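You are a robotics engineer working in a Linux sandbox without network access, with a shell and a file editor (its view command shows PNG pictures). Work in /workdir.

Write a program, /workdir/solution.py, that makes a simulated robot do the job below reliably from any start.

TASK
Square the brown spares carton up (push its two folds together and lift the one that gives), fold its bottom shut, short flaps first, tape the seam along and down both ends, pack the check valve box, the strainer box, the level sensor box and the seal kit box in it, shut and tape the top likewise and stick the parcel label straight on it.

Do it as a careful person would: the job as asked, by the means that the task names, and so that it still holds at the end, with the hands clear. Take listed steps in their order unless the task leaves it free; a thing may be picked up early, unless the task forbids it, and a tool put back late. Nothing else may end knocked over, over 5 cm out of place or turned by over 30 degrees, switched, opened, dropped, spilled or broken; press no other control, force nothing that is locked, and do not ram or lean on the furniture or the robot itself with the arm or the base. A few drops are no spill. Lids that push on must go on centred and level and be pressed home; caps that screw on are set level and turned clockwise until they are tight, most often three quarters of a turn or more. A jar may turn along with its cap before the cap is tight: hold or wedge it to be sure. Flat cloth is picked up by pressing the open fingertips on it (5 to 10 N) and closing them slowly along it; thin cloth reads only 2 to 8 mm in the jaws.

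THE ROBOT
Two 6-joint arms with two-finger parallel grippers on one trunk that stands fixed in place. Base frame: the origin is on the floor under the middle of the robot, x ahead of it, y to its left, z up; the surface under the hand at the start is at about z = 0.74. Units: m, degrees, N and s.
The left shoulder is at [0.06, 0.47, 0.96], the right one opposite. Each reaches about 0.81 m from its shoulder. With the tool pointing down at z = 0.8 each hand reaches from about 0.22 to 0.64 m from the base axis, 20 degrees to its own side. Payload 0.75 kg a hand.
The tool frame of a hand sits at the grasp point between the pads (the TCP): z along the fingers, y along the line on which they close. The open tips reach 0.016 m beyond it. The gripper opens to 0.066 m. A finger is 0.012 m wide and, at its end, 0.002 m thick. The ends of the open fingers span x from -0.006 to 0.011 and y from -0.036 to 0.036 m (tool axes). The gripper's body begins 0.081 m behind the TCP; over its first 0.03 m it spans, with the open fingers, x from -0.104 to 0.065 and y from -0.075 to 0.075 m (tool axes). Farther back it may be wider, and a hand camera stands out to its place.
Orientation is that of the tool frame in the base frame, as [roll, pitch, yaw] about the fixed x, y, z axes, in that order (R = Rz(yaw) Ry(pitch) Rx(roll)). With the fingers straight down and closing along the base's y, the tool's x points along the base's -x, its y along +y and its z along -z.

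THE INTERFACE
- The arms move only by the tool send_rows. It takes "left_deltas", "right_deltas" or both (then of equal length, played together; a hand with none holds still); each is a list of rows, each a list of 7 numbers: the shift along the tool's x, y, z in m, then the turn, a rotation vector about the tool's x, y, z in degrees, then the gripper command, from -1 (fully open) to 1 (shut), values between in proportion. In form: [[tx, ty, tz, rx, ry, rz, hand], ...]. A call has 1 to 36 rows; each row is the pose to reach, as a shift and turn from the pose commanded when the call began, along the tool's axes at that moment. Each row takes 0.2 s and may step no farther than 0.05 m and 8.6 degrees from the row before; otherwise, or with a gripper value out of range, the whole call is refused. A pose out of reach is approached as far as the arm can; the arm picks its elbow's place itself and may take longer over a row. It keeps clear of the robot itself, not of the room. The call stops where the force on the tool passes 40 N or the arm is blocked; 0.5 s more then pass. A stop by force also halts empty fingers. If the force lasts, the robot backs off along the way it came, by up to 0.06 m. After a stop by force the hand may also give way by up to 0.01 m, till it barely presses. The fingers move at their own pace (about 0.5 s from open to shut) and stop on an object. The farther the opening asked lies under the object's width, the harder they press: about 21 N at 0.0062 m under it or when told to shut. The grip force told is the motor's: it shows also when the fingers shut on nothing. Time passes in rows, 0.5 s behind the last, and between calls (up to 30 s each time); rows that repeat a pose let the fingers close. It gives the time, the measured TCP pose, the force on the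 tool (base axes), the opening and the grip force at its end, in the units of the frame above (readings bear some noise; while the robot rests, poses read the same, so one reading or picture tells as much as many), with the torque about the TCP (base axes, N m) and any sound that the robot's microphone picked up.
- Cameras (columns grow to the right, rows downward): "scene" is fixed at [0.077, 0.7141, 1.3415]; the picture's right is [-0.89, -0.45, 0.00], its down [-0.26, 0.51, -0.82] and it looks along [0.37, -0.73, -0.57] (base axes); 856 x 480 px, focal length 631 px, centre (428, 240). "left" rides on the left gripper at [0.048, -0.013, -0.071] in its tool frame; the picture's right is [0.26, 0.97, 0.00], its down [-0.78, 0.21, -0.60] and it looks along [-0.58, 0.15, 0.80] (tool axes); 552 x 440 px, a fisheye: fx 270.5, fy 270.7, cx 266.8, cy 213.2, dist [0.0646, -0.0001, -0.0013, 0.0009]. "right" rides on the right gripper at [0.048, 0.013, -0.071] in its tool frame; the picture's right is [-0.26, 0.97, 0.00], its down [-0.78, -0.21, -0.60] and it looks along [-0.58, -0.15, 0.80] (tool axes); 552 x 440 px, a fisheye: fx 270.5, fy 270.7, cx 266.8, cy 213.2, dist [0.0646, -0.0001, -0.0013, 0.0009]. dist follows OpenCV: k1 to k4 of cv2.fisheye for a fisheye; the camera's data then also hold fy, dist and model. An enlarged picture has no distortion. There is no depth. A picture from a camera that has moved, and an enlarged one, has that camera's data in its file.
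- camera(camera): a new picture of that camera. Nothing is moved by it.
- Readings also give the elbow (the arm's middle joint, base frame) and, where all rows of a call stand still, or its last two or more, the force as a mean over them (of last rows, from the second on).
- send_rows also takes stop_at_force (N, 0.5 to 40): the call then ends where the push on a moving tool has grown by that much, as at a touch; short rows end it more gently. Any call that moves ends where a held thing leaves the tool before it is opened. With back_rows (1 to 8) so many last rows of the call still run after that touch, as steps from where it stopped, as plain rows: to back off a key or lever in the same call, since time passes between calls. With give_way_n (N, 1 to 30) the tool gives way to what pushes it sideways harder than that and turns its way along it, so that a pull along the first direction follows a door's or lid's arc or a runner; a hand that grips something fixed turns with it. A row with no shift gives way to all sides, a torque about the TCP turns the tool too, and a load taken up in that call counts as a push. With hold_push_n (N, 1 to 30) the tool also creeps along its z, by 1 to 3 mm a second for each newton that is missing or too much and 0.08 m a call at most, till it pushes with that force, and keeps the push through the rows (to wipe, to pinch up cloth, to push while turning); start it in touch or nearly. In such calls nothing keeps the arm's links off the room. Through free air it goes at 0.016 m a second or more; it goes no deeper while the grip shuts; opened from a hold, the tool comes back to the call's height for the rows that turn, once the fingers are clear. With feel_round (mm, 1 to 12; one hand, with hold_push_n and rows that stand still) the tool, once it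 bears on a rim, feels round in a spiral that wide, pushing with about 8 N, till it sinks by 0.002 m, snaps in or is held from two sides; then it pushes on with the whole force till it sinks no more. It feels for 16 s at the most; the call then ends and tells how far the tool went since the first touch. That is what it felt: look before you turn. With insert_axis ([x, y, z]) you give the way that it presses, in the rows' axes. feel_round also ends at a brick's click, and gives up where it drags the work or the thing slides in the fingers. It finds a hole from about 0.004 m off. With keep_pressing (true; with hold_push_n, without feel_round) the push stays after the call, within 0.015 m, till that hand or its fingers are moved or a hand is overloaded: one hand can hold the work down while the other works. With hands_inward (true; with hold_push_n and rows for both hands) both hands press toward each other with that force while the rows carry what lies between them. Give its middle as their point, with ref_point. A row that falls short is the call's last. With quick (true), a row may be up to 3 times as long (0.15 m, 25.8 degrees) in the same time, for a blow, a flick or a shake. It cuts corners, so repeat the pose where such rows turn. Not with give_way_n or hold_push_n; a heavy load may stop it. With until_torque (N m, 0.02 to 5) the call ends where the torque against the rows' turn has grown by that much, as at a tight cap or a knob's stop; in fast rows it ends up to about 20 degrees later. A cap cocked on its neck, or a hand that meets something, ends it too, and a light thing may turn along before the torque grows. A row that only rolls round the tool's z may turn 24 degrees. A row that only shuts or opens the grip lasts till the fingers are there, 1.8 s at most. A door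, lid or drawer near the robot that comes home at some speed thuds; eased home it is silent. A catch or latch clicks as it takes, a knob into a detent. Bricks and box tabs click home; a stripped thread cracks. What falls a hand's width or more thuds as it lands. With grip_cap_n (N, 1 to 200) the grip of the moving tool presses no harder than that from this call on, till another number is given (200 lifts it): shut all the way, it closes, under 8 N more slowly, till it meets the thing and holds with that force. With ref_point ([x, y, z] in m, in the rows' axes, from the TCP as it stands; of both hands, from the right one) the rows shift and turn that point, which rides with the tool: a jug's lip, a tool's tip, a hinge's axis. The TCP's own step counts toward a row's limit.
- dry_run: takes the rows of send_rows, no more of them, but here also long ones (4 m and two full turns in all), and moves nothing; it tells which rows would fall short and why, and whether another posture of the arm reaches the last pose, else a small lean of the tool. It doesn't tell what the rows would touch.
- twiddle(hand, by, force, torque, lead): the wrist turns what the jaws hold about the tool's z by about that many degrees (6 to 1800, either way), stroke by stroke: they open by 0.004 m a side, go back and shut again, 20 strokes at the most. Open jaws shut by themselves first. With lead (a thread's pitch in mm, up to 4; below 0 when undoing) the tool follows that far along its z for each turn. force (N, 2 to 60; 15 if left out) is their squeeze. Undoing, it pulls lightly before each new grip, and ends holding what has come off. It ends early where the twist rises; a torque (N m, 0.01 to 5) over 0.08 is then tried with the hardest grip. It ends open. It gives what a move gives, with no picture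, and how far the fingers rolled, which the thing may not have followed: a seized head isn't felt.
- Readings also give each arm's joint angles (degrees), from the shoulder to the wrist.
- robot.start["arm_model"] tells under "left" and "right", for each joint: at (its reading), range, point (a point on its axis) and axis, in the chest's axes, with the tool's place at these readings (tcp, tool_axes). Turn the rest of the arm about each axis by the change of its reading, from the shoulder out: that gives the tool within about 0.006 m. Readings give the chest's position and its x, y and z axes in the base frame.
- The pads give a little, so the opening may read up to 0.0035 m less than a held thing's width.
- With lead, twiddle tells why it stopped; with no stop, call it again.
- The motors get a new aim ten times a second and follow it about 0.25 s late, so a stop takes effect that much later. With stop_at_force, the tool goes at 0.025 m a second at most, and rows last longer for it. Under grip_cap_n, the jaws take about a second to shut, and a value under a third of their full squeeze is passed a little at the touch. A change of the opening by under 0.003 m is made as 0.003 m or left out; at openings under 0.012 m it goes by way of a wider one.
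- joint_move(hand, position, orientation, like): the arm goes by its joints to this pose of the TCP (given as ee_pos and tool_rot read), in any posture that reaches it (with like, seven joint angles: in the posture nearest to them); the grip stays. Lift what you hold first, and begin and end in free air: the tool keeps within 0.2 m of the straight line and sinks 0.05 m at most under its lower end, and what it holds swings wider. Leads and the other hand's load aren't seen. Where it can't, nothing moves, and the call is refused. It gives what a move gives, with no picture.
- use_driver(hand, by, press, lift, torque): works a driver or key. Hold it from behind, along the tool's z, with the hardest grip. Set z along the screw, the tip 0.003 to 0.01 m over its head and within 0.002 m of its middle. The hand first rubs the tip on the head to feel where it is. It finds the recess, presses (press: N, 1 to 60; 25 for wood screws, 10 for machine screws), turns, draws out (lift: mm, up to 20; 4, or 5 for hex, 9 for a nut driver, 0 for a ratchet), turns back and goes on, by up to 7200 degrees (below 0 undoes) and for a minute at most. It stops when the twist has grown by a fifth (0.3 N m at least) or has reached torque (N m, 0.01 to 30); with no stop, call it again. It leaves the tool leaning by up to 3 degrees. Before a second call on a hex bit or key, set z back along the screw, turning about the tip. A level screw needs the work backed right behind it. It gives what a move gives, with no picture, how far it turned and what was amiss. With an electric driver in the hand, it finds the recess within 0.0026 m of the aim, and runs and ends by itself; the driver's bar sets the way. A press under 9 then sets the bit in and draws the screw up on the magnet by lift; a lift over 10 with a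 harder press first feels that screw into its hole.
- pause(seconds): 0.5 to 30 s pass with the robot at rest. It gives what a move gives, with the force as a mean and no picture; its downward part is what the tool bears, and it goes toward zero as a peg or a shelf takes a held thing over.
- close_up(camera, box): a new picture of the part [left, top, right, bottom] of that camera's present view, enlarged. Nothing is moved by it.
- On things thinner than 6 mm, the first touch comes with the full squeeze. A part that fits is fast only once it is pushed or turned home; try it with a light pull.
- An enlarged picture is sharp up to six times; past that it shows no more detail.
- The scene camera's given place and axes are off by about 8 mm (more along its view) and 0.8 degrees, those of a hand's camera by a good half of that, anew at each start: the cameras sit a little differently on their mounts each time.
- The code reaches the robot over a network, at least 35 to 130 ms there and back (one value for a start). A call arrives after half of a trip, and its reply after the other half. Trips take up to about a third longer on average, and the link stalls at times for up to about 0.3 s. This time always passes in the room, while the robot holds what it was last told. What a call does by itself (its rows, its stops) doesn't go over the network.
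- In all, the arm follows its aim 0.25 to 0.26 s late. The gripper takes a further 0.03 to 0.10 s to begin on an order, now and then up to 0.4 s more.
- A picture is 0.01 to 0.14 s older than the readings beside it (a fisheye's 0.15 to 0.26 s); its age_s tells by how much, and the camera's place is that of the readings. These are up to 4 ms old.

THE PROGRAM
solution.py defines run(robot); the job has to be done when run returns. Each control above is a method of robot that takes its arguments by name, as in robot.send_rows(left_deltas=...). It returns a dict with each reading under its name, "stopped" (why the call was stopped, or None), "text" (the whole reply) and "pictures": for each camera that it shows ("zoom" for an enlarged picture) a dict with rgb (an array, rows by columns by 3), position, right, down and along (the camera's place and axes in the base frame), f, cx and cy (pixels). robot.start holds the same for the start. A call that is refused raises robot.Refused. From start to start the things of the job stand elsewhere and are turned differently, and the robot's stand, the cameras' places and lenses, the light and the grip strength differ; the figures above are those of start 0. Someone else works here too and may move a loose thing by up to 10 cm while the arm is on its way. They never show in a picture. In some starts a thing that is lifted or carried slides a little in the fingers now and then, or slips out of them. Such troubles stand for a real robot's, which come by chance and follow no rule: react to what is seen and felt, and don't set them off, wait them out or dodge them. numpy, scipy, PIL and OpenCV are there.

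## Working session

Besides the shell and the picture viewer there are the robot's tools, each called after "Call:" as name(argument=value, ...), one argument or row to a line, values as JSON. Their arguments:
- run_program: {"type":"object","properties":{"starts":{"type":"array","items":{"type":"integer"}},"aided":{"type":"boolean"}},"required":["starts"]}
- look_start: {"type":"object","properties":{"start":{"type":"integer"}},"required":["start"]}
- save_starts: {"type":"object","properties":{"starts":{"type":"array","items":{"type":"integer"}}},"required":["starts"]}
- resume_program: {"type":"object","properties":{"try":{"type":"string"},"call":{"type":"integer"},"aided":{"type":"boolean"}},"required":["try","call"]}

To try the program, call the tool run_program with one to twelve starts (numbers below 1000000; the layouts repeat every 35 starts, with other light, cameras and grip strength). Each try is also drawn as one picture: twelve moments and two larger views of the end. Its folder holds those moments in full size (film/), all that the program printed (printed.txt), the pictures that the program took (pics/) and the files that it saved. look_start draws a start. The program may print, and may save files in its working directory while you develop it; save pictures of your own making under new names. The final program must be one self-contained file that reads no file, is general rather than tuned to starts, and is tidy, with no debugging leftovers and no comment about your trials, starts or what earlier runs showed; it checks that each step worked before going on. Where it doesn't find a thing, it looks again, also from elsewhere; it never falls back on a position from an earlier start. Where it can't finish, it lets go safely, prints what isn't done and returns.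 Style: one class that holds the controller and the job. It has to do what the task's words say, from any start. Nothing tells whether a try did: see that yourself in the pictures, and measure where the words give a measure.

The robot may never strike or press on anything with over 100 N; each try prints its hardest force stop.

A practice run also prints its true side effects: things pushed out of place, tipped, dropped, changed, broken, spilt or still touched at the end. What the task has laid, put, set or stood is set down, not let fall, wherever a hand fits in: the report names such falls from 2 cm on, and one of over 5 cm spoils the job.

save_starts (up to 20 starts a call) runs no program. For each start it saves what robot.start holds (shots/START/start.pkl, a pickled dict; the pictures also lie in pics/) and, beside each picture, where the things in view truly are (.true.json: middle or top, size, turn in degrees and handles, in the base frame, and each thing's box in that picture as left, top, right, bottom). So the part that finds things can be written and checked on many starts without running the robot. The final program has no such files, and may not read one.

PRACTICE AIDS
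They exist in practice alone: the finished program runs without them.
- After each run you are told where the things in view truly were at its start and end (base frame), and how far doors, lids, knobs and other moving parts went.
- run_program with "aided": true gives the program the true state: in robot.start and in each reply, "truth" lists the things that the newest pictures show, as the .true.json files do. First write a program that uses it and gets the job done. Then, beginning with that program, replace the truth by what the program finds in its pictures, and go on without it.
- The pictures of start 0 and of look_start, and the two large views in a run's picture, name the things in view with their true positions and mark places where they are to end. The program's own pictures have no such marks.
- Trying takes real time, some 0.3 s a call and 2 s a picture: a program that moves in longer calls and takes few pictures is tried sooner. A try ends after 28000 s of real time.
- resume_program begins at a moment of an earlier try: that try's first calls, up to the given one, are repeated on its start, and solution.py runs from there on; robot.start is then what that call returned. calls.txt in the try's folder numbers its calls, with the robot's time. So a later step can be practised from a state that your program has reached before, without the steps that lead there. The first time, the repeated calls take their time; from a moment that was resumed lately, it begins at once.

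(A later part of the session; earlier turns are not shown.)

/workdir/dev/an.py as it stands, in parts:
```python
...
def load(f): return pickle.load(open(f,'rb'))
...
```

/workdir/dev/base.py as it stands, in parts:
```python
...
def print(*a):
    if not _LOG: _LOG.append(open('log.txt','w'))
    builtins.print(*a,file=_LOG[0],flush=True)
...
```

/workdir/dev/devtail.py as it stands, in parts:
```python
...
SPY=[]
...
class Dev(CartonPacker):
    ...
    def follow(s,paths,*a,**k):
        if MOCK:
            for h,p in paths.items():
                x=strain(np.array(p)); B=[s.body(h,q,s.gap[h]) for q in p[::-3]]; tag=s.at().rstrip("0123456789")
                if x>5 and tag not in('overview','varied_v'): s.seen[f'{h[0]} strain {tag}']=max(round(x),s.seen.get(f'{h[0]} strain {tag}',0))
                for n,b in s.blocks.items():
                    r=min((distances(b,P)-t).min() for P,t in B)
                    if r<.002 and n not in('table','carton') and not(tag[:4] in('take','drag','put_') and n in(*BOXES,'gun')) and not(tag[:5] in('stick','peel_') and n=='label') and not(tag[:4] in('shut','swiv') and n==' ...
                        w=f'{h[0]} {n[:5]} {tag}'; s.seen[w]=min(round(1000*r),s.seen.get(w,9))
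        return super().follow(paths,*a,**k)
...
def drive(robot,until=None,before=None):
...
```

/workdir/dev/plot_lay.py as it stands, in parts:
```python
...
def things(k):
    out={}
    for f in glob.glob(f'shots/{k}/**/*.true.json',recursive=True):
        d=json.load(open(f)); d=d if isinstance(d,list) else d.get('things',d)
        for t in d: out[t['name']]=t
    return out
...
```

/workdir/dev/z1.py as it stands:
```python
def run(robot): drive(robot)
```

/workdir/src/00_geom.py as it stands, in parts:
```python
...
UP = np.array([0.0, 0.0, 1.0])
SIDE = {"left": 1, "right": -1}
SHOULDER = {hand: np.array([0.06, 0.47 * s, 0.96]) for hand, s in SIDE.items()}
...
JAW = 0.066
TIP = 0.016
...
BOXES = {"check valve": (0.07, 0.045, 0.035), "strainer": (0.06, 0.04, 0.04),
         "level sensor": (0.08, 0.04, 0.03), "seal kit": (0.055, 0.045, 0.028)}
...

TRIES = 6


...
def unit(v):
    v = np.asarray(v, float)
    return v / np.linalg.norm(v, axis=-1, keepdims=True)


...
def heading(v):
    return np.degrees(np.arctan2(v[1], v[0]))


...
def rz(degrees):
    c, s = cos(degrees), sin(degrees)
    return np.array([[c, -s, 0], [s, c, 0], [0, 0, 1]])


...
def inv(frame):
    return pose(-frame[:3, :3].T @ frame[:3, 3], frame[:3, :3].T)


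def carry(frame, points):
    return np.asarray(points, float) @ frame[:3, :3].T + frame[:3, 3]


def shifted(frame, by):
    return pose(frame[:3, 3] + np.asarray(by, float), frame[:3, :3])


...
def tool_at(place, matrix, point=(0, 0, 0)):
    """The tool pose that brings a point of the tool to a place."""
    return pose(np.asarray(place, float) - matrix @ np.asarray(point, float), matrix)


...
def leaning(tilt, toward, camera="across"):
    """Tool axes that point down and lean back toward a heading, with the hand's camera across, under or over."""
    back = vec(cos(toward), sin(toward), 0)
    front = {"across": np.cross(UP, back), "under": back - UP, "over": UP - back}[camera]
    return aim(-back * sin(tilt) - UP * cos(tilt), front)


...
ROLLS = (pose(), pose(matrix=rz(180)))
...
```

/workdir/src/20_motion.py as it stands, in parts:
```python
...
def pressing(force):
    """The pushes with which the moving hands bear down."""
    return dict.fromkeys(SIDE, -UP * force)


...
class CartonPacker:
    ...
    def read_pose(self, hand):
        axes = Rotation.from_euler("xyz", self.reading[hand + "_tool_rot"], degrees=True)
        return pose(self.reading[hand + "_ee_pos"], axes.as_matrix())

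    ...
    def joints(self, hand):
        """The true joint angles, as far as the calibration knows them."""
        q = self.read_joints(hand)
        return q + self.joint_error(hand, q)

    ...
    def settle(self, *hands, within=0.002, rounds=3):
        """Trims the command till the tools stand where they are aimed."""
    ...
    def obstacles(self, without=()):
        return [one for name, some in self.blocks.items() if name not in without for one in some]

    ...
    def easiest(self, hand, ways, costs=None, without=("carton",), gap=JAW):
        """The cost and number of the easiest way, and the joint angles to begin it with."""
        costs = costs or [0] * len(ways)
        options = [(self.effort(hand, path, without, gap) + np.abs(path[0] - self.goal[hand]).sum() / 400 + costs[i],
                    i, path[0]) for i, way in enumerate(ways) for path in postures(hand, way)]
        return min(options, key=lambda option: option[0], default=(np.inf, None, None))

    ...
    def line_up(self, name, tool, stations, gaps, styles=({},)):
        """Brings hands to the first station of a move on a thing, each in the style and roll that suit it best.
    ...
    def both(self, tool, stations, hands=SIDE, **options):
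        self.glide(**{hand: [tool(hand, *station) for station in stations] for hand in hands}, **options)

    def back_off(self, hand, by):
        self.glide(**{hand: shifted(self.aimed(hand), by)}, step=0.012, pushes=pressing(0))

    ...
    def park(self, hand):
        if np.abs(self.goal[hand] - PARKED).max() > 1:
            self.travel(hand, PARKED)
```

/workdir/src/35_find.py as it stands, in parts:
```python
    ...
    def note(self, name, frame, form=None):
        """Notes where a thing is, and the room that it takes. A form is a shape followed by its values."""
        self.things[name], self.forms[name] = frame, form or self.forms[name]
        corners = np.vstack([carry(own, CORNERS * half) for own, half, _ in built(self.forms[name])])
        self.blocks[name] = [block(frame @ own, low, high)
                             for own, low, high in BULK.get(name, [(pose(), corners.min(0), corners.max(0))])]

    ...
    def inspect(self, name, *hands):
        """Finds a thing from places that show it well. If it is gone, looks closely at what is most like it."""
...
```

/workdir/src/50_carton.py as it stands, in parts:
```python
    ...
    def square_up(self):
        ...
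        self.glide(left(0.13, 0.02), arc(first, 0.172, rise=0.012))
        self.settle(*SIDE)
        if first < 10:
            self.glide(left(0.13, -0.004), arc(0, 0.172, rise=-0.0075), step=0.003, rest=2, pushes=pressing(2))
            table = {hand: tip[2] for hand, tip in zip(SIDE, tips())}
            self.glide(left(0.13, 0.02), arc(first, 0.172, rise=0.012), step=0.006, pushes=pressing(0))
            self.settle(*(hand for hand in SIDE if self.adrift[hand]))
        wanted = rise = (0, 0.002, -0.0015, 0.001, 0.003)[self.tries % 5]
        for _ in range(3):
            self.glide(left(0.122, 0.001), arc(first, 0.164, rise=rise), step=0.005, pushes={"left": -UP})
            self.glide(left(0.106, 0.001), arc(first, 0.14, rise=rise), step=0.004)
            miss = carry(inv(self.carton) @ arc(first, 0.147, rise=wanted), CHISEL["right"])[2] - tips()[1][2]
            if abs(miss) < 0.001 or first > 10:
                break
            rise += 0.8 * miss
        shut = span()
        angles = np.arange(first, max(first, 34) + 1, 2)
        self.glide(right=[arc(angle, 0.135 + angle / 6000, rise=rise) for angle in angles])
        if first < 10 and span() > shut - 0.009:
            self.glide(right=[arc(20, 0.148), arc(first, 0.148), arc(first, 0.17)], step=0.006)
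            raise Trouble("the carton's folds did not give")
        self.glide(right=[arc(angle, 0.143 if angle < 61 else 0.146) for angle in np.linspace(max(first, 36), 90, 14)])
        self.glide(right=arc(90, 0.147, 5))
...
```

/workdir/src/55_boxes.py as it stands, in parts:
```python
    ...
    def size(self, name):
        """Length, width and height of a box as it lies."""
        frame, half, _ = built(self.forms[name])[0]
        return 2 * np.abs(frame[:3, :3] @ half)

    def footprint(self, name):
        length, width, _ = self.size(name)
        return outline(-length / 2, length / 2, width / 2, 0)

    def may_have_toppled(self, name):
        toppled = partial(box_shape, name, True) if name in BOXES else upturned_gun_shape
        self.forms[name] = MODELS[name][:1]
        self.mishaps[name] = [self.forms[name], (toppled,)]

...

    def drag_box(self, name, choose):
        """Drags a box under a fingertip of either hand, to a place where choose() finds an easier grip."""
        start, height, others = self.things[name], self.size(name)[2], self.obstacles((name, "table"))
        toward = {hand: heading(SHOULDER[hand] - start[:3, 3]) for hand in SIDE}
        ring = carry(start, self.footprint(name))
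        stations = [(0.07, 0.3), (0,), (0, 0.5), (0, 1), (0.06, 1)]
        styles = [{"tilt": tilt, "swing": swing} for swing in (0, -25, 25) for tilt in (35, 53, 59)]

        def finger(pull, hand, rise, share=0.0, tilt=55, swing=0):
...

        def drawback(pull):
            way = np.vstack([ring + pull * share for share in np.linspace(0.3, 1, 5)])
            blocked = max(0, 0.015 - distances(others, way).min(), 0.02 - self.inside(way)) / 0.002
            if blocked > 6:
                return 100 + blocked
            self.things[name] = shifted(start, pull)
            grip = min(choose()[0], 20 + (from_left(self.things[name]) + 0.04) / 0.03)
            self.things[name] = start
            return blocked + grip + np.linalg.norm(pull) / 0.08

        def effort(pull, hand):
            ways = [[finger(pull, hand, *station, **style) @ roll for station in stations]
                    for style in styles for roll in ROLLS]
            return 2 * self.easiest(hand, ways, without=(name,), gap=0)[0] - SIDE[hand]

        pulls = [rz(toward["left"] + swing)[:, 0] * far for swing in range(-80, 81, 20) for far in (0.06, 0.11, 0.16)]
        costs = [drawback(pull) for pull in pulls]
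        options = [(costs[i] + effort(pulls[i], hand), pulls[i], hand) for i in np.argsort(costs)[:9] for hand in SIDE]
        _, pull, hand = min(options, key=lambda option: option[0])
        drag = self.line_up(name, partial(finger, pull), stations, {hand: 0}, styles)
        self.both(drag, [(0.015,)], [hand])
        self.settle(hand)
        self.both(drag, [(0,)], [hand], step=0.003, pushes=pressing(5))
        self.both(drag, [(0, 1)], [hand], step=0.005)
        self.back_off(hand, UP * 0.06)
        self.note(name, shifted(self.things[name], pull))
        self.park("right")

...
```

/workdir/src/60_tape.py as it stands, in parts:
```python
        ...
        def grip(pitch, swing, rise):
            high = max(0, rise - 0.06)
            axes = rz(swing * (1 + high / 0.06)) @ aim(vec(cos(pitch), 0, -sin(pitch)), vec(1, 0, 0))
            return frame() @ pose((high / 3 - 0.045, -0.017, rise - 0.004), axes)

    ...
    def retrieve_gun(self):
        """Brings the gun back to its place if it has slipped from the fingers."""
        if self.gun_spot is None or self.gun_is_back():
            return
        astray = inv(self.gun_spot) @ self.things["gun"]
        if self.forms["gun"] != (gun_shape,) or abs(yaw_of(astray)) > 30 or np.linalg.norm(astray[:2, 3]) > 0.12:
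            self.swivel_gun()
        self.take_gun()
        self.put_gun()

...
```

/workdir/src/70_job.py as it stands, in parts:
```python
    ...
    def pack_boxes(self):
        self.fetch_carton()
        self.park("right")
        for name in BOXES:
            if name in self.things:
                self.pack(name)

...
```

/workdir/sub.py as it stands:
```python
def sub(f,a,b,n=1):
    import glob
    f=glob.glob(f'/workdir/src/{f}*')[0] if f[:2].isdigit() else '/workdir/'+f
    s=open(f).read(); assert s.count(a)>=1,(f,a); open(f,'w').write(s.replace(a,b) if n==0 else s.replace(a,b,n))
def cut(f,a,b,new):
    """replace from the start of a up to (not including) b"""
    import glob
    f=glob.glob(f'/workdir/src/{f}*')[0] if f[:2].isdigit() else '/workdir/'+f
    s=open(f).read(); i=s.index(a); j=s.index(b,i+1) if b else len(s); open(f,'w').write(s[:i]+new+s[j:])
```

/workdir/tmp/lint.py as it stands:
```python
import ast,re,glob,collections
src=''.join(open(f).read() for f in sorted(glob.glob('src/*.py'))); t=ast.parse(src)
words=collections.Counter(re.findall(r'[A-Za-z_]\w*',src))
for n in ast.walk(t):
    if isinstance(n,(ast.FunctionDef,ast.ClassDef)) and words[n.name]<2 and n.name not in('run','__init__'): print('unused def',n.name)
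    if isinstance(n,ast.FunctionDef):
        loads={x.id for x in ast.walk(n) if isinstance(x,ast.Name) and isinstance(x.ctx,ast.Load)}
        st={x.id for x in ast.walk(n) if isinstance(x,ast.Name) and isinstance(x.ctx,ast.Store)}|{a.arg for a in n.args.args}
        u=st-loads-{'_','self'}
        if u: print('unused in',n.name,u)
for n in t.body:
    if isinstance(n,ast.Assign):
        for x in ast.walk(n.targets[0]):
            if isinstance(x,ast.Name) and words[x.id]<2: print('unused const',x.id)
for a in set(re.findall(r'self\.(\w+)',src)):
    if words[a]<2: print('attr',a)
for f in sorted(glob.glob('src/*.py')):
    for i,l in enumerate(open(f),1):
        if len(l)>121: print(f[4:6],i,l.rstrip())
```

View /workdir/tmp/m.png

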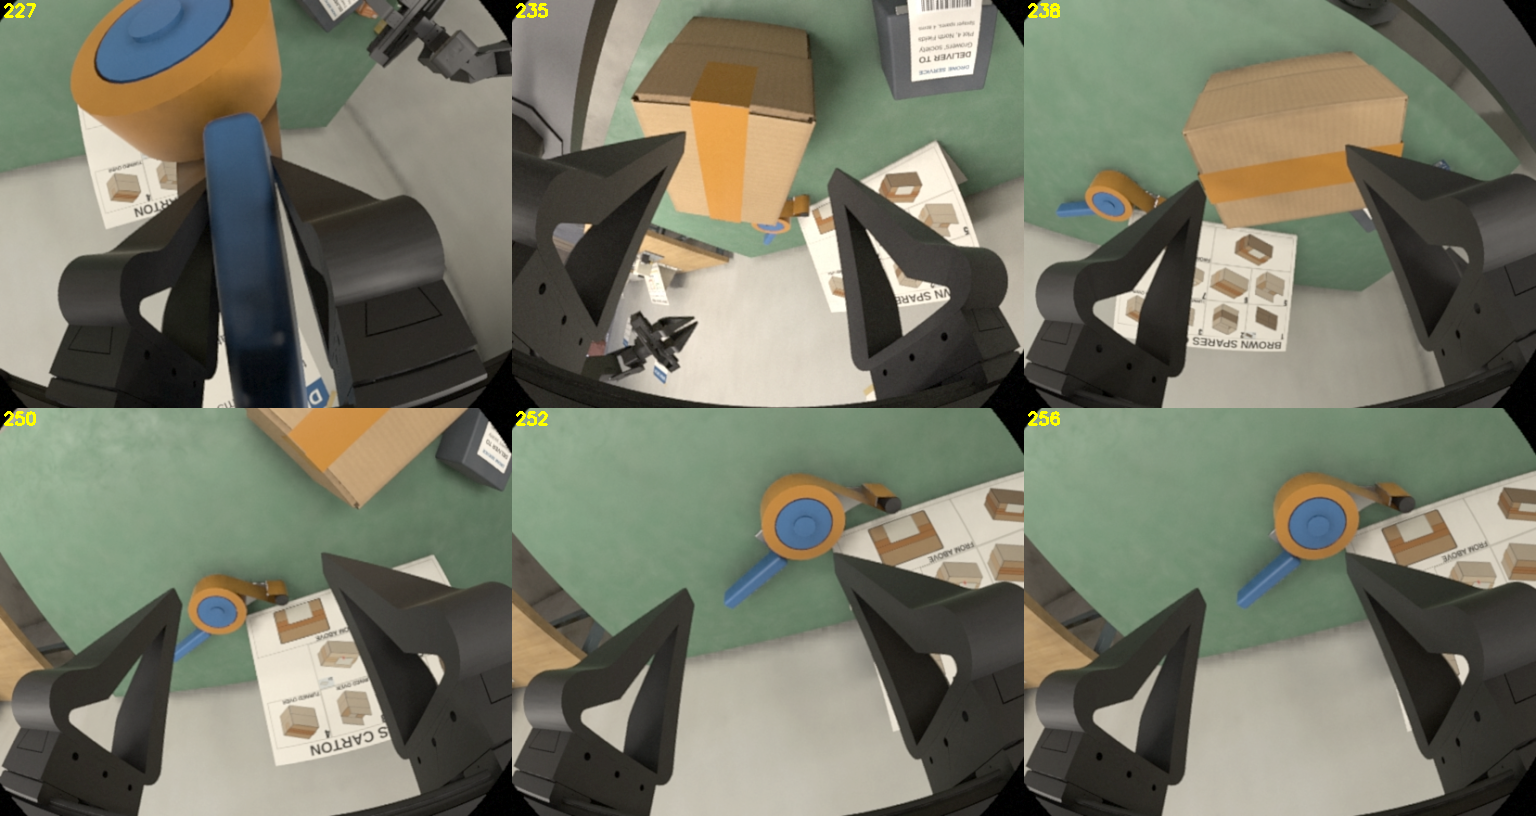

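```bash
cd /workdir; export OMP_NUM_THREADS=1; cat > tmp/e39.py <<'E'
from sub import *
cut('55','    def drag_box(self, name, choose):','        def drawback(pull):','''    def dragging(self, name, pull, hand, rise, share=0.0, tilt=55, swing=0):
        """A fingertip on a box, or behind the knob of the gun's roll, after a share of a pull."""
        thing = self.things[name]
        if name in BOXES:
            spot = carry(thing, (0.012 * np.sign(thing[:3, 0] @ pull), 0, self.size(name)[2]))
        else:
            spot = carry(thing, (0.037, 0, 0.024)) - unit(pull) * 0.025
        axes = leaning(tilt, heading(SHOULDER[hand] - thing[:3, 3]) + swing)
        return tool_at(spot + UP * rise + pull * share, axes, (0, 0, TIP))

    def drag_along(self, name, hand, pull, force):
        finger = self.line_up(name, partial(self.dragging, name, pull), DRAG_STATIONS, {hand: 0}, DRAG_STYLES)
        self.both(finger, [(0.015,)], [hand])
        self.settle(hand)
        self.both(finger, [(0,)], [hand], step=0.003, pushes=pressing(force))
        self.both(finger, [(0, 1)], [hand], step=0.005)
        self.back_off(hand, UP * 0.06)
        self.note(name, shifted(self.things[name], pull))

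    def drag_box(self, name, choose):
        """Drags a box under a fingertip of either hand, to a place where choose() finds an easier grip."""
        start, others = self.things[name], self.obstacles((name, "table"))
        ring, toward = carry(start, self.footprint(name)), heading(SHOULDER["left"] - start[:3, 3])

''')
cut('55','            ways = [[finger(pull, hand, *station','        costs = [drawback','''            ways = [[self.dragging(name, pull, hand, *station, **style) @ roll for station in DRAG_STATIONS]
                    for style in DRAG_STYLES for roll in ROLLS]
            return 2 * self.easiest(hand, ways, without=(name,), gap=0)[0] - SIDE[hand]

        pulls = [rz(toward + swing)[:, 0] * far for swing in range(-80, 81, 20) for far in (0.06, 0.11, 0.16)]
''')
cut('55','        drag = self.line_up(name, partial(finger, pull)','        self.park("right")','''        self.drag_along(name, hand, pull, 5)
''')
sub('00','TRIES = 6\n','''# Dragging under a fingertip: its (rise, share of the way), and the leans at which it does not slip.
DRAG_STATIONS = [(0.07, 0.3), (0,), (0, 0.5), (0, 1), (0.06, 1)]
DRAG_STYLES = [{"tilt": tilt, "swing": swing} for swing in (0, -25, 25) for tilt in (35, 53, 59)]

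TRIES = 6
''')
sub('60','''        astray = inv(self.gun_spot) @ self.things["gun"]
''','''        for _ in range(3):
            inward = (SHOULDER["right"] - carry(self.things["gun"], (-0.125, 0, 0))) * (1, 1, 0)
            if np.linalg.norm(inward) > 0.6:
                self.drag_along("gun", "right", unit(inward) * min(0.16, np.linalg.norm(inward) - 0.54), 9)
                self.inspect("gun", "right")
        astray = inv(self.gun_spot) @ self.things["gun"]
''')
E
PYTHONPATH=. python3 tmp/e39.py; python3 - <<'E'
import json
G=json.load(open('tmp/guns.json')); t=dict(G['0']['blue tape gun']); print(G['0'].keys(),t)
t.update(centre=[.477,-.352,.769],yaw=10.); G['23']={'blue tape gun':t,'edge':.275}
json.dump(G,open('tmp/guns.json','w'))
E
sed -i "s/tag\[:4\] in('take','drag','put_')/tag[:4] in('take','drag','put_')/" dev/devtail.py; ./mockall "23" "18"
```

```text
dict_keys(['blue tape gun', 'carton leaflet', 'parcel label', 'check valve box', 'strainer box', 'level sensor box', 'seal kit box', 'edge']) {'name': 'blue tape gun', 'centre': [0.444, -0.491, 0.769], 'size': [0.307, 0.125, 0.058], 'yaw': 32.0, 'tilt': 0, 'foot_top_z': [0.74, 0.798], 'handles': [[0.374, -0.555, 0.769]]}
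23 ok t=1172
18 ok t=1163

 23 places [(0.4, -0.04, 116), (0.36, -0.03, 100), (0.34, -0.03, 93)] edge 0.275 places [(0.4, -0.04, 116), (0.38, -0.09, 93), (0.36, -0.05, 100)] edge 0.275 tapet {r stand tape_sea: -4} 
 18 places [(0.33, -0.2, 90), (0.3, -0.2, 93), (0.3, -0.06, 100)] edge 0.22 square {r gun square_u: 1} tapet {r stand tape_sea: -4} 
```

```bash
cd /workdir; ./mk dev/z1.py
```

```text
(no output)
```

Call:
run_program(
  starts=[198,193,29,30],
  aided=true,
)

```text
start 198: the program ran to its end; ended at 1218 s after 503 calls; force stops 0; side effects: none; picture: runs/077_start198/film.png
truly, at the start (base frame, m): brown spares carton middle [0.405, -0.04, 0.742], turned -64.0 degrees; check valve box middle [0.358, 0.155, 0.757], turned -171.0 degrees; brown spares carton inside top [0.367, -0.059, 0.818], turned -64.0 degrees; strainer box middle [0.351, 0.339, 0.76], turned 135.0 degrees; level sensor box middle [0.503, 0.153, 0.755], turned 116.0 degrees; seal kit box middle [0.496, 0.264, 0.754], turned -13.0 degrees; parcel label middle [0.639, 0.232, 0.815], turned -75.0 degrees; brown spares carton left bottom flap middle [0.315, -0.046, 0.748], turned to 0.0 degrees (shut 90.0, open 0.0); brown spares carton front bottom flap middle [0.327, -0.079, 0.742], turned to 0.0 degrees (shut 90.0, open 0.0); brown spares carton left wall middle [0.389, -0.009, 0.748], turned to 2.0 degrees (shut 90.0, open 0.0); brown spares carton back bottom flap middle [0.394, -0.213, 0.751], turned to 0.0 degrees (shut 90.0, open 0.0); brown spares carton left top flap middle [0.463, 0.028, 0.748], turned to 0.0 degrees (shut 90.0, open 0.0); brown spares carton back wall middle [0.471, -0.175, 0.751], turned to 178.0 degrees (shut 90.0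, open 0.0); brown spares carton front top flap middle [0.482, -0.002, 0.742], turned to 0.0 degrees (shut 90.0, open 0.0); brown spares carton right bottom flap middle [0.413, -0.243, 0.744], turned to -0.0 degrees (shut 90.0, open 0.0); brown spares carton back top flap middle [0.549, -0.136, 0.751], turned to 0.0 degrees (shut 90.0, open 0.0)
truly, at the end (base frame, m): brown spares carton middle [0.447, -0.182, 0.79], turned -54.0 degrees; parcel label middle [0.4, -0.209, 0.84], turned -143.0 degrees; brown spares carton right top flap middle [0.428, -0.287, 0.834], turned to 90.0 degrees (shut 90.0, open 0.0); brown spares carton back top flap middle [0.354, -0.25, 0.838], turned to 90.0 degrees (shut 90.0, open 0.0); brown spares carton right wall middle [0.45, -0.318, 0.79], turned to 89.8 degrees (shut 90.0, open 0.0); brown spares carton back wall middle [0.323, -0.272, 0.79], turned to 90.2 degrees (shut 90.0, open 0.0)
truly, parts that move: brown spares carton left bottom flap turns from 90 (shut) to 0 (open) degrees: 0 at the start, 0 to 146.6 on the way, 89.7 at the end; brown spares carton front bottom flap turns from 90 (shut) to 0 (open) degrees: 0 at the start, -0.4 to 90.3 on the way, 90 at the end; brown spares carton left wall turns from 90 (shut) to 0 (open) degrees: 2 at the start, 2 to 135 on the way, 89.8 at the end; brown spares carton back bottom flap turns from 90 (shut) to 0 (open) degrees: 0 at the start, -12.8 to 90.3 on the way, 90 at the end; brown spares carton left top flap turns from 90 (shut) to 0 (open) degrees: 0 at the start, 0 to 145.7 on the way, 90 at the end; brown spares carton back wall turns from 90 (shut) to 0 (open) degrees: 178 at the start, 45 to 178 on the way, 90.2 at the end; brown spares carton front top flap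 turns from 90 (shut) to 0 (open) degrees: 0 at the start, -66.2 to 90.3 on the way, 90.3 at the end; brown spares carton right bottom flap turns from 90 (shut) to 0 (open) degrees: -0 at the start, -0 to 142.6 on the way, 89.7 at the end

start 193: the program ran to its end; ended at 1226 s after 533 calls; force stops 0; side effects: none; picture: runs/077_start193/film.png
truly, at the start (base frame, m): brown spares carton middle [0.328, -0.2, 0.742], turned -90.0 degrees; check valve box middle [0.625, 0.08, 0.757], turned -113.0 degrees; brown spares carton inside top [0.286, -0.201, 0.818], turned -90.0 degrees; strainer box middle [0.472, 0.209, 0.76], turned 97.0 degrees; level sensor box middle [0.381, 0.194, 0.755], turned -120.0 degrees; seal kit box middle [0.28, 0.061, 0.754], turned 90.0 degrees; parcel label middle [0.454, 0.062, 0.815], turned -117.0 degrees; brown spares carton left wall middle [0.328, -0.165, 0.748], turned to 2.0 degrees (shut 90.0, open 0.0); brown spares carton left top flap middle [0.41, -0.165, 0.748], turned to 0.0 degrees (shut 90.0, open 0.0); brown spares carton front top flap middle [0.414, -0.2, 0.742], turned to 0.0 degrees (shut 90.0, open 0.0); label feeder middle [0.478, 0.051, 0.777], turned -117.0 degrees; brown spares carton left bottom flap middle [0.245, -0.166, 0.748], turned to 0.0 degrees (shut 90.0, open 0.0); brown spares carton back wall middle [0.329, -0.35, 0.751], turned to 178.0 degrees (shut 90.0, open 0.0); brown spares carton front bottom flap middle [0.242, -0.201, 0.742], turned to 0.0 degrees (shut 90.0, open 0.0); brown spares carton back top flap middle [0.415, -0.35, 0.751], turned to 0.0 degrees (shut 90.0, open 0.0); brown spares carton back bottom flap middle [0.242, -0.351, 0.751], turned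 to 0.0 degrees (shut 90.0, open 0.0)
truly, at the end (base frame, m): brown spares carton middle [0.443, -0.168, 0.79], turned -55.0 degrees; parcel label middle [0.394, -0.195, 0.84], turned -144.0 degrees; brown spares carton right top flap middle [0.423, -0.273, 0.834], turned to 90.0 degrees (shut 90.0, open 0.0); brown spares carton back top flap middle [0.35, -0.236, 0.838], turned to 90.0 degrees (shut 90.0, open 0.0); brown spares carton right wall middle [0.446, -0.304, 0.79], turned to 89.0 degrees (shut 90.0, open 0.0); blue tape gun middle [0.512, -0.527, 0.769], turned 8.0 degrees; brown spares carton back wall middle [0.319, -0.258, 0.79], turned to 91.0 degrees (shut 90.0, open 0.0)
truly, parts that move: brown spares carton left wall turns from 90 (shut) to 0 (open) degrees: 2 at the start, 2 to 135.1 on the way, 89 at the end; brown spares carton left top flap turns from 90 (shut) to 0 (open) degrees: 0 at the start, 0 to 145.8 on the way, 90 at the end; brown spares carton front top flap turns from 90 (shut) to 0 (open) degrees: 0 at the start, -75.6 to 90.4 on the way, 90.3 at the end; brown spares carton left bottom flap turns from 90 (shut) to 0 (open) degrees: 0 at the start, 0 to 147.8 on the way, 89.7 at the end; brown spares carton back wall turns from 90 (shut) to 0 (open) degrees: 178 at the start, 45 to 178 on the way, 91 at the end; brown spares carton front bottom flap turns from 90 (shut) to 0 (open) degrees: 0 at the start, -3.9 to 90.3 on the way, 90 at the end; brown spares carton back top flap turns from 90 (shut) to 0 (open) degrees: 0 at the start, -73 to 90.3 on the way, 90 at the end; brown spares carton back bottom flap turns from 90 (shut) to 0 (open) degrees: 0 at the start, -12.4 to 90.3 on the way, 90 at the end
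Trouble: the fingers missed the check valve box.

start 29: the program ran to its end; ended at 1200 s after 511 calls; force stops 0; side effects: none; picture: runs/077_start29/film.png
truly, at the start (base frame, m): brown spares carton middle [0.46, -0.065, 0.742], turned -69.0 degrees; check valve box middle [0.328, 0.341, 0.757], turned 8.0 degrees; brown spares carton inside top [0.421, -0.08, 0.818], turned -69.0 degrees; strainer box middle [0.396, 0.151, 0.76], turned 48.0 degrees; level sensor box middle [0.418, 0.275, 0.755], turned -92.0 degrees; seal kit box middle [0.519, 0.132, 0.754], turned 149.0 degrees; parcel label middle [0.621, 0.232, 0.815], turned -91.0 degrees; label feeder middle [0.647, 0.231, 0.777], turned -91.0 degrees; brown spares carton left bottom flap middle [0.37, -0.062, 0.748], turned to 0.0 degrees (shut 90.0, open 0.0); brown spares carton front bottom flap middle [0.379, -0.096, 0.742], turned to 0.0 degrees (shut 90.0, open 0.0); brown spares carton left wall middle [0.448, -0.032, 0.748], turned to 2.0 degrees (shut 90.0, open 0.0); brown spares carton back bottom flap middle [0.433, -0.236, 0.751], turned to 0.0 degrees (shut 90.0, open 0.0); brown spares carton left top flap middle [0.525, -0.003, 0.748], turned to 0.0 degrees (shut 90.0, open 0.0); brown spares carton right bottom flap middle [0.449, -0.267, 0.744], turned to -0.0 degrees (shut 90.0, open 0.0); brown spares carton back wall middle [0.513, -0.205, 0.751], turned to 178.0 degrees (shut 90.0, open 0.0); brown spares carton front top flap middle [0.541, -0.034, 0.742], turned to 0.0 degrees (shut 90.0, open 0.0)
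truly, at the end (base frame, m): brown spares carton middle [0.441, -0.179, 0.79], turned -54.0 degrees; parcel label middle [0.393, -0.206, 0.84], turned -144.0 degrees; brown spares carton right top flap middle [0.422, -0.285, 0.834], turned to 90.0 degrees (shut 90.0, open 0.0); brown spares carton back top flap middle [0.348, -0.249, 0.838], turned to 90.0 degrees (shut 90.0, open 0.0); brown spares carton right wall middle [0.445, -0.316, 0.79], turned to 89.1 degrees (shut 90.0, open 0.0); brown spares carton back wall middle [0.318, -0.271, 0.79], turned to 90.9 degrees (shut 90.0, open 0.0)
truly, parts that move: brown spares carton left bottom flap turns from 90 (shut) to 0 (open) degrees: 0 at the start, 0 to 145.5 on the way, 89.7 at the end; brown spares carton front bottom flap turns from 90 (shut) to 0 (open) degrees: 0 at the start, -0.1 to 90.4 on the way, 90 at the end; brown spares carton left wall turns from 90 (shut) to 0 (open) degrees: 2 at the start, 2 to 135 on the way, 89.1 at the end; brown spares carton back bottom flap turns from 90 (shut) to 0 (open) degrees: 0 at the start, -12.6 to 90.3 on the way, 90 at the end; brown spares carton left top flap turns from 90 (shut) to 0 (open) degrees: 0 at the start, 0 to 141.3 on the way, 90 at the end; brown spares carton right bottom flap turns from 90 (shut) to 0 (open) degrees: -0 at the start, -0 to 146.3 on the way, 89.7 at the end; brown spares carton back wall turns from 90 (shut) to 0 (open) degrees: 178 at the start, 45 to 178 on the way, 90.9 at the end; brown spares carton front top flap turns from 90 (shut) to 0 (open) degrees: 0 at the start, -70.9 to 90.3 on the way, 90.3 at the end
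Trouble: the strainer is no longer where it was.

start 30: the program ran to its end; ended at 1189 s after 473 calls; force stops 0; side effects: none; picture: runs/077_start30/film.png
truly, at the start (base frame, m): brown spares carton middle [0.46, -0.025, 0.742], turned -90.0 degrees; check valve box middle [0.597, 0.34, 0.757], turned -95.0 degrees; brown spares carton inside top [0.418, -0.025, 0.818], turned -90.0 degrees; strainer box middle [0.355, 0.339, 0.76], turned 125.0 degrees; level sensor box middle [0.454, 0.218, 0.755], turned -4.0 degrees; seal kit box middle [0.508, 0.321, 0.754], turned -29.0 degrees; parcel label middle [0.61, 0.23, 0.815], turned -90.0 degrees; brown spares carton front bottom flap middle [0.374, -0.025, 0.742], turned to 0.0 degrees (shut 90.0, open 0.0); brown spares carton left bottom flap middle [0.378, 0.01, 0.748], turned to 0.0 degrees (shut 90.0, open 0.0); brown spares carton back bottom flap middle [0.374, -0.175, 0.751], turned to 0.0 degrees (shut 90.0, open 0.0); brown spares carton left wall middle [0.46, 0.01, 0.748], turned to 2.0 degrees (shut 90.0, open 0.0); brown spares carton back wall middle [0.46, -0.175, 0.751], turned to 178.0 degrees (shut 90.0, open 0.0); brown spares carton left top flap middle [0.542, 0.01, 0.748], turned to 0.0 degrees (shut 90.0, open 0.0); brown spares carton front top flap middle [0.546, -0.025, 0.742], turned to 0.0 degrees (shut 90.0, open 0.0); brown spares carton back top flap middle [0.546, -0.175, 0.751], turned to 0.0 degrees (shut 90.0, open 0.0); label feeder middle [0.636, 0.23, 0.777], turned -90.0 degrees
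truly, at the end (base frame, m): brown spares carton middle [0.449, -0.171, 0.79], turned -54.0 degrees; parcel label middle [0.402, -0.199, 0.84], turned -143.0 degrees; brown spares carton right top flap middle [0.431, -0.278, 0.834], turned to 90.0 degrees (shut 90.0, open 0.0); brown spares carton back top flap middle [0.358, -0.242, 0.838], turned to 89.9 degrees (shut 90.0, open 0.0); brown spares carton right wall middle [0.454, -0.308, 0.79], turned to 88.9 degrees (shut 90.0, open 0.0); blue tape gun middle [0.484, -0.413, 0.769], turned 18.0 degrees; brown spares carton back wall middle [0.327, -0.264, 0.79], turned to 91.1 degrees (shut 90.0, open 0.0)
truly, parts that move: brown spares carton front bottom flap turns from 90 (shut) to 0 (open) degrees: 0 at the start, -0.2 to 90.3 on the way, 90 at the end; brown spares carton left bottom flap turns from 90 (shut) to 0 (open) degrees: 0 at the start, 0 to 142.2 on the way, 89.7 at the end; brown spares carton back bottom flap turns from 90 (shut) to 0 (open) degrees: 0 at the start, -13.3 to 90.3 on the way, 90 at the end; brown spares carton left wall turns from 90 (shut) to 0 (open) degrees: 2 at the start, 2 to 135 on the way, 88.9 at the end; brown spares carton back wall turns from 90 (shut) to 0 (open) degrees: 178 at the start, 45 to 178 on the way, 91.1 at the end; brown spares carton left top flap turns from 90 (shut) to 0 (open) degrees: 0 at the start, 0 to 143.2 on the way, 90 at the end; brown spares carton front top flap turns from 90 (shut) to 0 (open) degrees: 0 at the start, -71.9 to 90.3 on the way, 90.3 at the end; brown spares carton back top flap turns from 90 (shut) to 0 (open) degrees: 0 at the start, -70.3 to 90.3 on the way, 89.9 at the end
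```

```bash
cd /workdir; grep -E "==|TROUBLE|places|gun" runs/077_start198/log.txt | cut -c1-130 | head -40; cat > dev/z9.py <<'E'
TRIES=3
def fix(c,name):
    if name!='aside': return
    for h in SIDE:
        c.command[h],c.goal[h],c.adrift[h],c.gap[h],c.push[h]=c.read_pose(h),c.joints(h),True,JAW,np.zeros(3)
    c.may_have_toppled('gun'); c.n=0
def run(robot):
    SPY.append(lambda tag: tag[:4] in('drag',))
    drive(robot,until='aside',before=fix)
E
./mk dev/z9.py 077_start193 tapeb
```

```text
 [52] gun sur 75/26/20 err 5,4,2,1
== survey tries 1 call 52 t 109 wall 104
 places [(0.41, -0.04, 117), (0.36, -0.03, 100), (0.34, -0.05, 93)] edge 0.276
 [54] gun clo 63 mv 0,-1,-0 err 5,3,1,1
 places [(0.41, -0.04, 117), (0.38, -0.09, 93), (0.36, -0.05, 100)] edge 0.276
== square tries 1 call 118 t 271 wall 249
== stand tries 1 call 132 t 304 wall 282
== shortsb tries 1 call 146 t 364 wall 339
 [175] gun clo 62 mv 2,-2,-0 err 8,2,2,1
== tapeb tries 1 call 220 t 567 wall 542
 [222] gun ins 71 mv 0,-2,-1 err 7,2,0,0
 [224] gun ins 70 mv -0,0,0 err 7,2,-0,1
== aside tries 1 call 224 t 573 wall 548
== lay tries 1 call 242 t 616 wall 591
== upright tries 1 call 257 t 651 wall 621
== splay tries 1 call 273 t 694 wall 654
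== pack tries 1 call 346 t 839 wall 773
== shortst tries 1 call 364 t 905 wall 839
 [403] gun clo 62 mv -0,0,0 err 7,2,2,1
== tapet tries 1 call 454 t 1124 wall 1110
== label tries 1 call 497 t 1204 wall 1193
 [499] gun ins 74 mv 2,3,5
 [501] gun ins 72 mv 0,0,0
== tidy tries 1 call 501 t 1209 wall 1198
resume call 243
```

Call:
resume_program(
  try="075_start193",
  call=287,
  aided=true,
)

```text
start 193: the program ran to its end; ended at 740 s after 55 calls; force stops 0; side effects: none; picture: runs/078_start193/film.png
truly, at the start (base frame, m): brown spares carton middle [0.328, -0.2, 0.742], turned -90.0 degrees; check valve box middle [0.625, 0.08, 0.757], turned -113.0 degrees; brown spares carton inside top [0.286, -0.201, 0.818], turned -90.0 degrees; strainer box middle [0.472, 0.209, 0.76], turned 97.0 degrees; level sensor box middle [0.381, 0.194, 0.755], turned -120.0 degrees; seal kit box middle [0.28, 0.061, 0.754], turned 90.0 degrees; parcel label middle [0.454, 0.062, 0.815], turned -117.0 degrees; brown spares carton left wall middle [0.328, -0.165, 0.748], turned to 2.0 degrees (shut 90.0, open 0.0); brown spares carton left top flap middle [0.41, -0.165, 0.748], turned to 0.0 degrees (shut 90.0, open 0.0); brown spares carton front top flap middle [0.414, -0.2, 0.742], turned to 0.0 degrees (shut 90.0, open 0.0); label feeder middle [0.478, 0.051, 0.777], turned -117.0 degrees; brown spares carton left bottom flap middle [0.245, -0.166, 0.748], turned to 0.0 degrees (shut 90.0, open 0.0); brown spares carton back wall middle [0.329, -0.35, 0.751], turned to 178.0 degrees (shut 90.0, open 0.0); brown spares carton front bottom flap middle [0.242, -0.201, 0.742], turned to 0.0 degrees (shut 90.0, open 0.0); brown spares carton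 back top flap middle [0.415, -0.35, 0.751], turned to 0.0 degrees (shut 90.0, open 0.0); brown spares carton back bottom flap middle [0.242, -0.351, 0.751], turned to 0.0 degrees (shut 90.0, open 0.0)
truly, at the end (base frame, m): brown spares carton middle [0.327, -0.245, 0.864], turned -56.0 degrees; check valve box middle [0.402, 0.302, 0.757], turned -166.0 degrees; brown spares carton inside top [0.391, -0.202, 0.906], turned -56.0 degrees; strainer box middle [0.472, 0.209, 0.76], turned 97.0 degrees; level sensor box middle [0.381, 0.194, 0.755], turned -120.0 degrees; seal kit box middle [0.504, 0.342, 0.754], turned 174.0 degrees; parcel label middle [0.454, 0.061, 0.815], turned -116.0 degrees; blue tape gun middle [0.507, -0.588, 0.769], turned 9.0 degrees; brown spares carton right wall middle [0.454, -0.296, 0.864], turned to 89.3 degrees (shut 90.0, open 0.0); brown spares carton right bottom flap middle [0.433, -0.264, 0.908], turned to 90.0 degrees (shut 90.0, open 0.0); brown spares carton front bottom flap middle [0.359, -0.224, 0.912], turned to 90.3 degrees (shut 90.0, open 0.0); brown spares carton right top flap middle [0.454, -0.296, 0.782], turned to -0.0 degrees (shut 90.0, open 0.0); brown spares carton front top flap middle [0.327, -0.245, 0.778], turned to 0.4 degrees (shut 90.0, open 0.0); brown spares carton back bottom flap middle [0.424, -0.182, 0.912], turned to 90.3 degrees (shut 90.0, open 0.0); brown spares carton left bottom flap middle [0.35, -0.142, 0.908], turned to 90.9 degrees (shut 90.0, open 0.0); brown spares carton back wall middle [0.455, -0.161, 0.864], turned to 90.7 degrees (shut 90.0, open 0.0)
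truly, parts that move: brown spares carton left wall turns from 90 (shut) to 0 (open) degrees: 2 at the start, 2 to 135.1 on the way, 89.3 at the end; brown spares carton left top flap turns from 90 (shut) to 0 (open) degrees: 0 at the start, 0 to 0 on the way, -0 at the end; brown spares carton front top flap turns from 90 (shut) to 0 (open) degrees: 0 at the start, 0 to 1.4 on the way, 0.4 at the end; brown spares carton left bottom flap turns from 90 (shut) to 0 (open) degrees: 0 at the start, 0 to 149.8 on the way, 90.9 at the end; brown spares carton back wall turns from 90 (shut) to 0 (open) degrees: 178 at the start, 45 to 178 on the way, 90.7 at the end; brown spares carton front bottom flap turns from 90 (shut) to 0 (open) degrees: 0 at the start, -3.2 to 90.4 on the way, 90.3 at the end; brown spares carton back top flap turns from 90 (shut) to 0 (open) degrees: 0 at the start, -0.9 to 1 on the way, 0.8 at the end; brown spares carton back bottom flap turns from 90 (shut) to 0 (open) degrees: 0 at the start, -12.5 to 90.4 on the way, 90.3 at the end
```

```bash
cd /workdir; cat runs/078_start193/log.txt | cut -c1-160; export OMP_NUM_THREADS=1; ./mk final; python3 tmp/lint.py; cp solution.py old/final_1312.py; wc -l solution.py
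```

```text
 [3] gun ins 0/0 NO
 [5] gun ins 0/0 NO
 [9] gun ins 0/0/66/19/26 mv 227,53,110
 [11] gun ins 73 mv -0,3,-0 err -0,5,0,1
 [15] gun clo 67 mv -2,-0,0 err -2,5,-2,1
  <17> drag_alo2 le -1,-2,1 re 2,-0,-0 C -1,70,123 y5 t90 w89 B90/90/./90 T./1/./-0  
  <19> drag_alo4 le -1,-1,0 re 0,-0,1 C -1,70,123 y5 t90 w89 B90/90/./90 T./1/./-0  
  <21> drag_alo5 le -1,-0,0 re -2,-0,3 C -1,70,123 y5 t90 w89 B90/90/./90 T0/1/./-0  
  <23> drag_alo6 le -1,-0,0 re 1,1,-5 C -1,70,123 y5 t90 w89 B90/90/./90 T0/1/./-0  
 [25] gun ins 40/10/73/38/30 mv 2,2,-20 err -2,4,-0,1
 [27] gun clo 57/9/57/45/17/11/3/6 mv -1,2,-0 err -2,5,-1,1
 [43] gun clo 63 mv 7,-2,-0 err -5,-2,2,0
 [55] gun ins 69 mv 4,-3,0 err -3,-2,-1,-0
== aside tries 1 call 55 t 739 wall 656
unused in spread {'some'}
unused in pinch {'hand'}
unused in pinch {'hand'}
2331 solution.py
```

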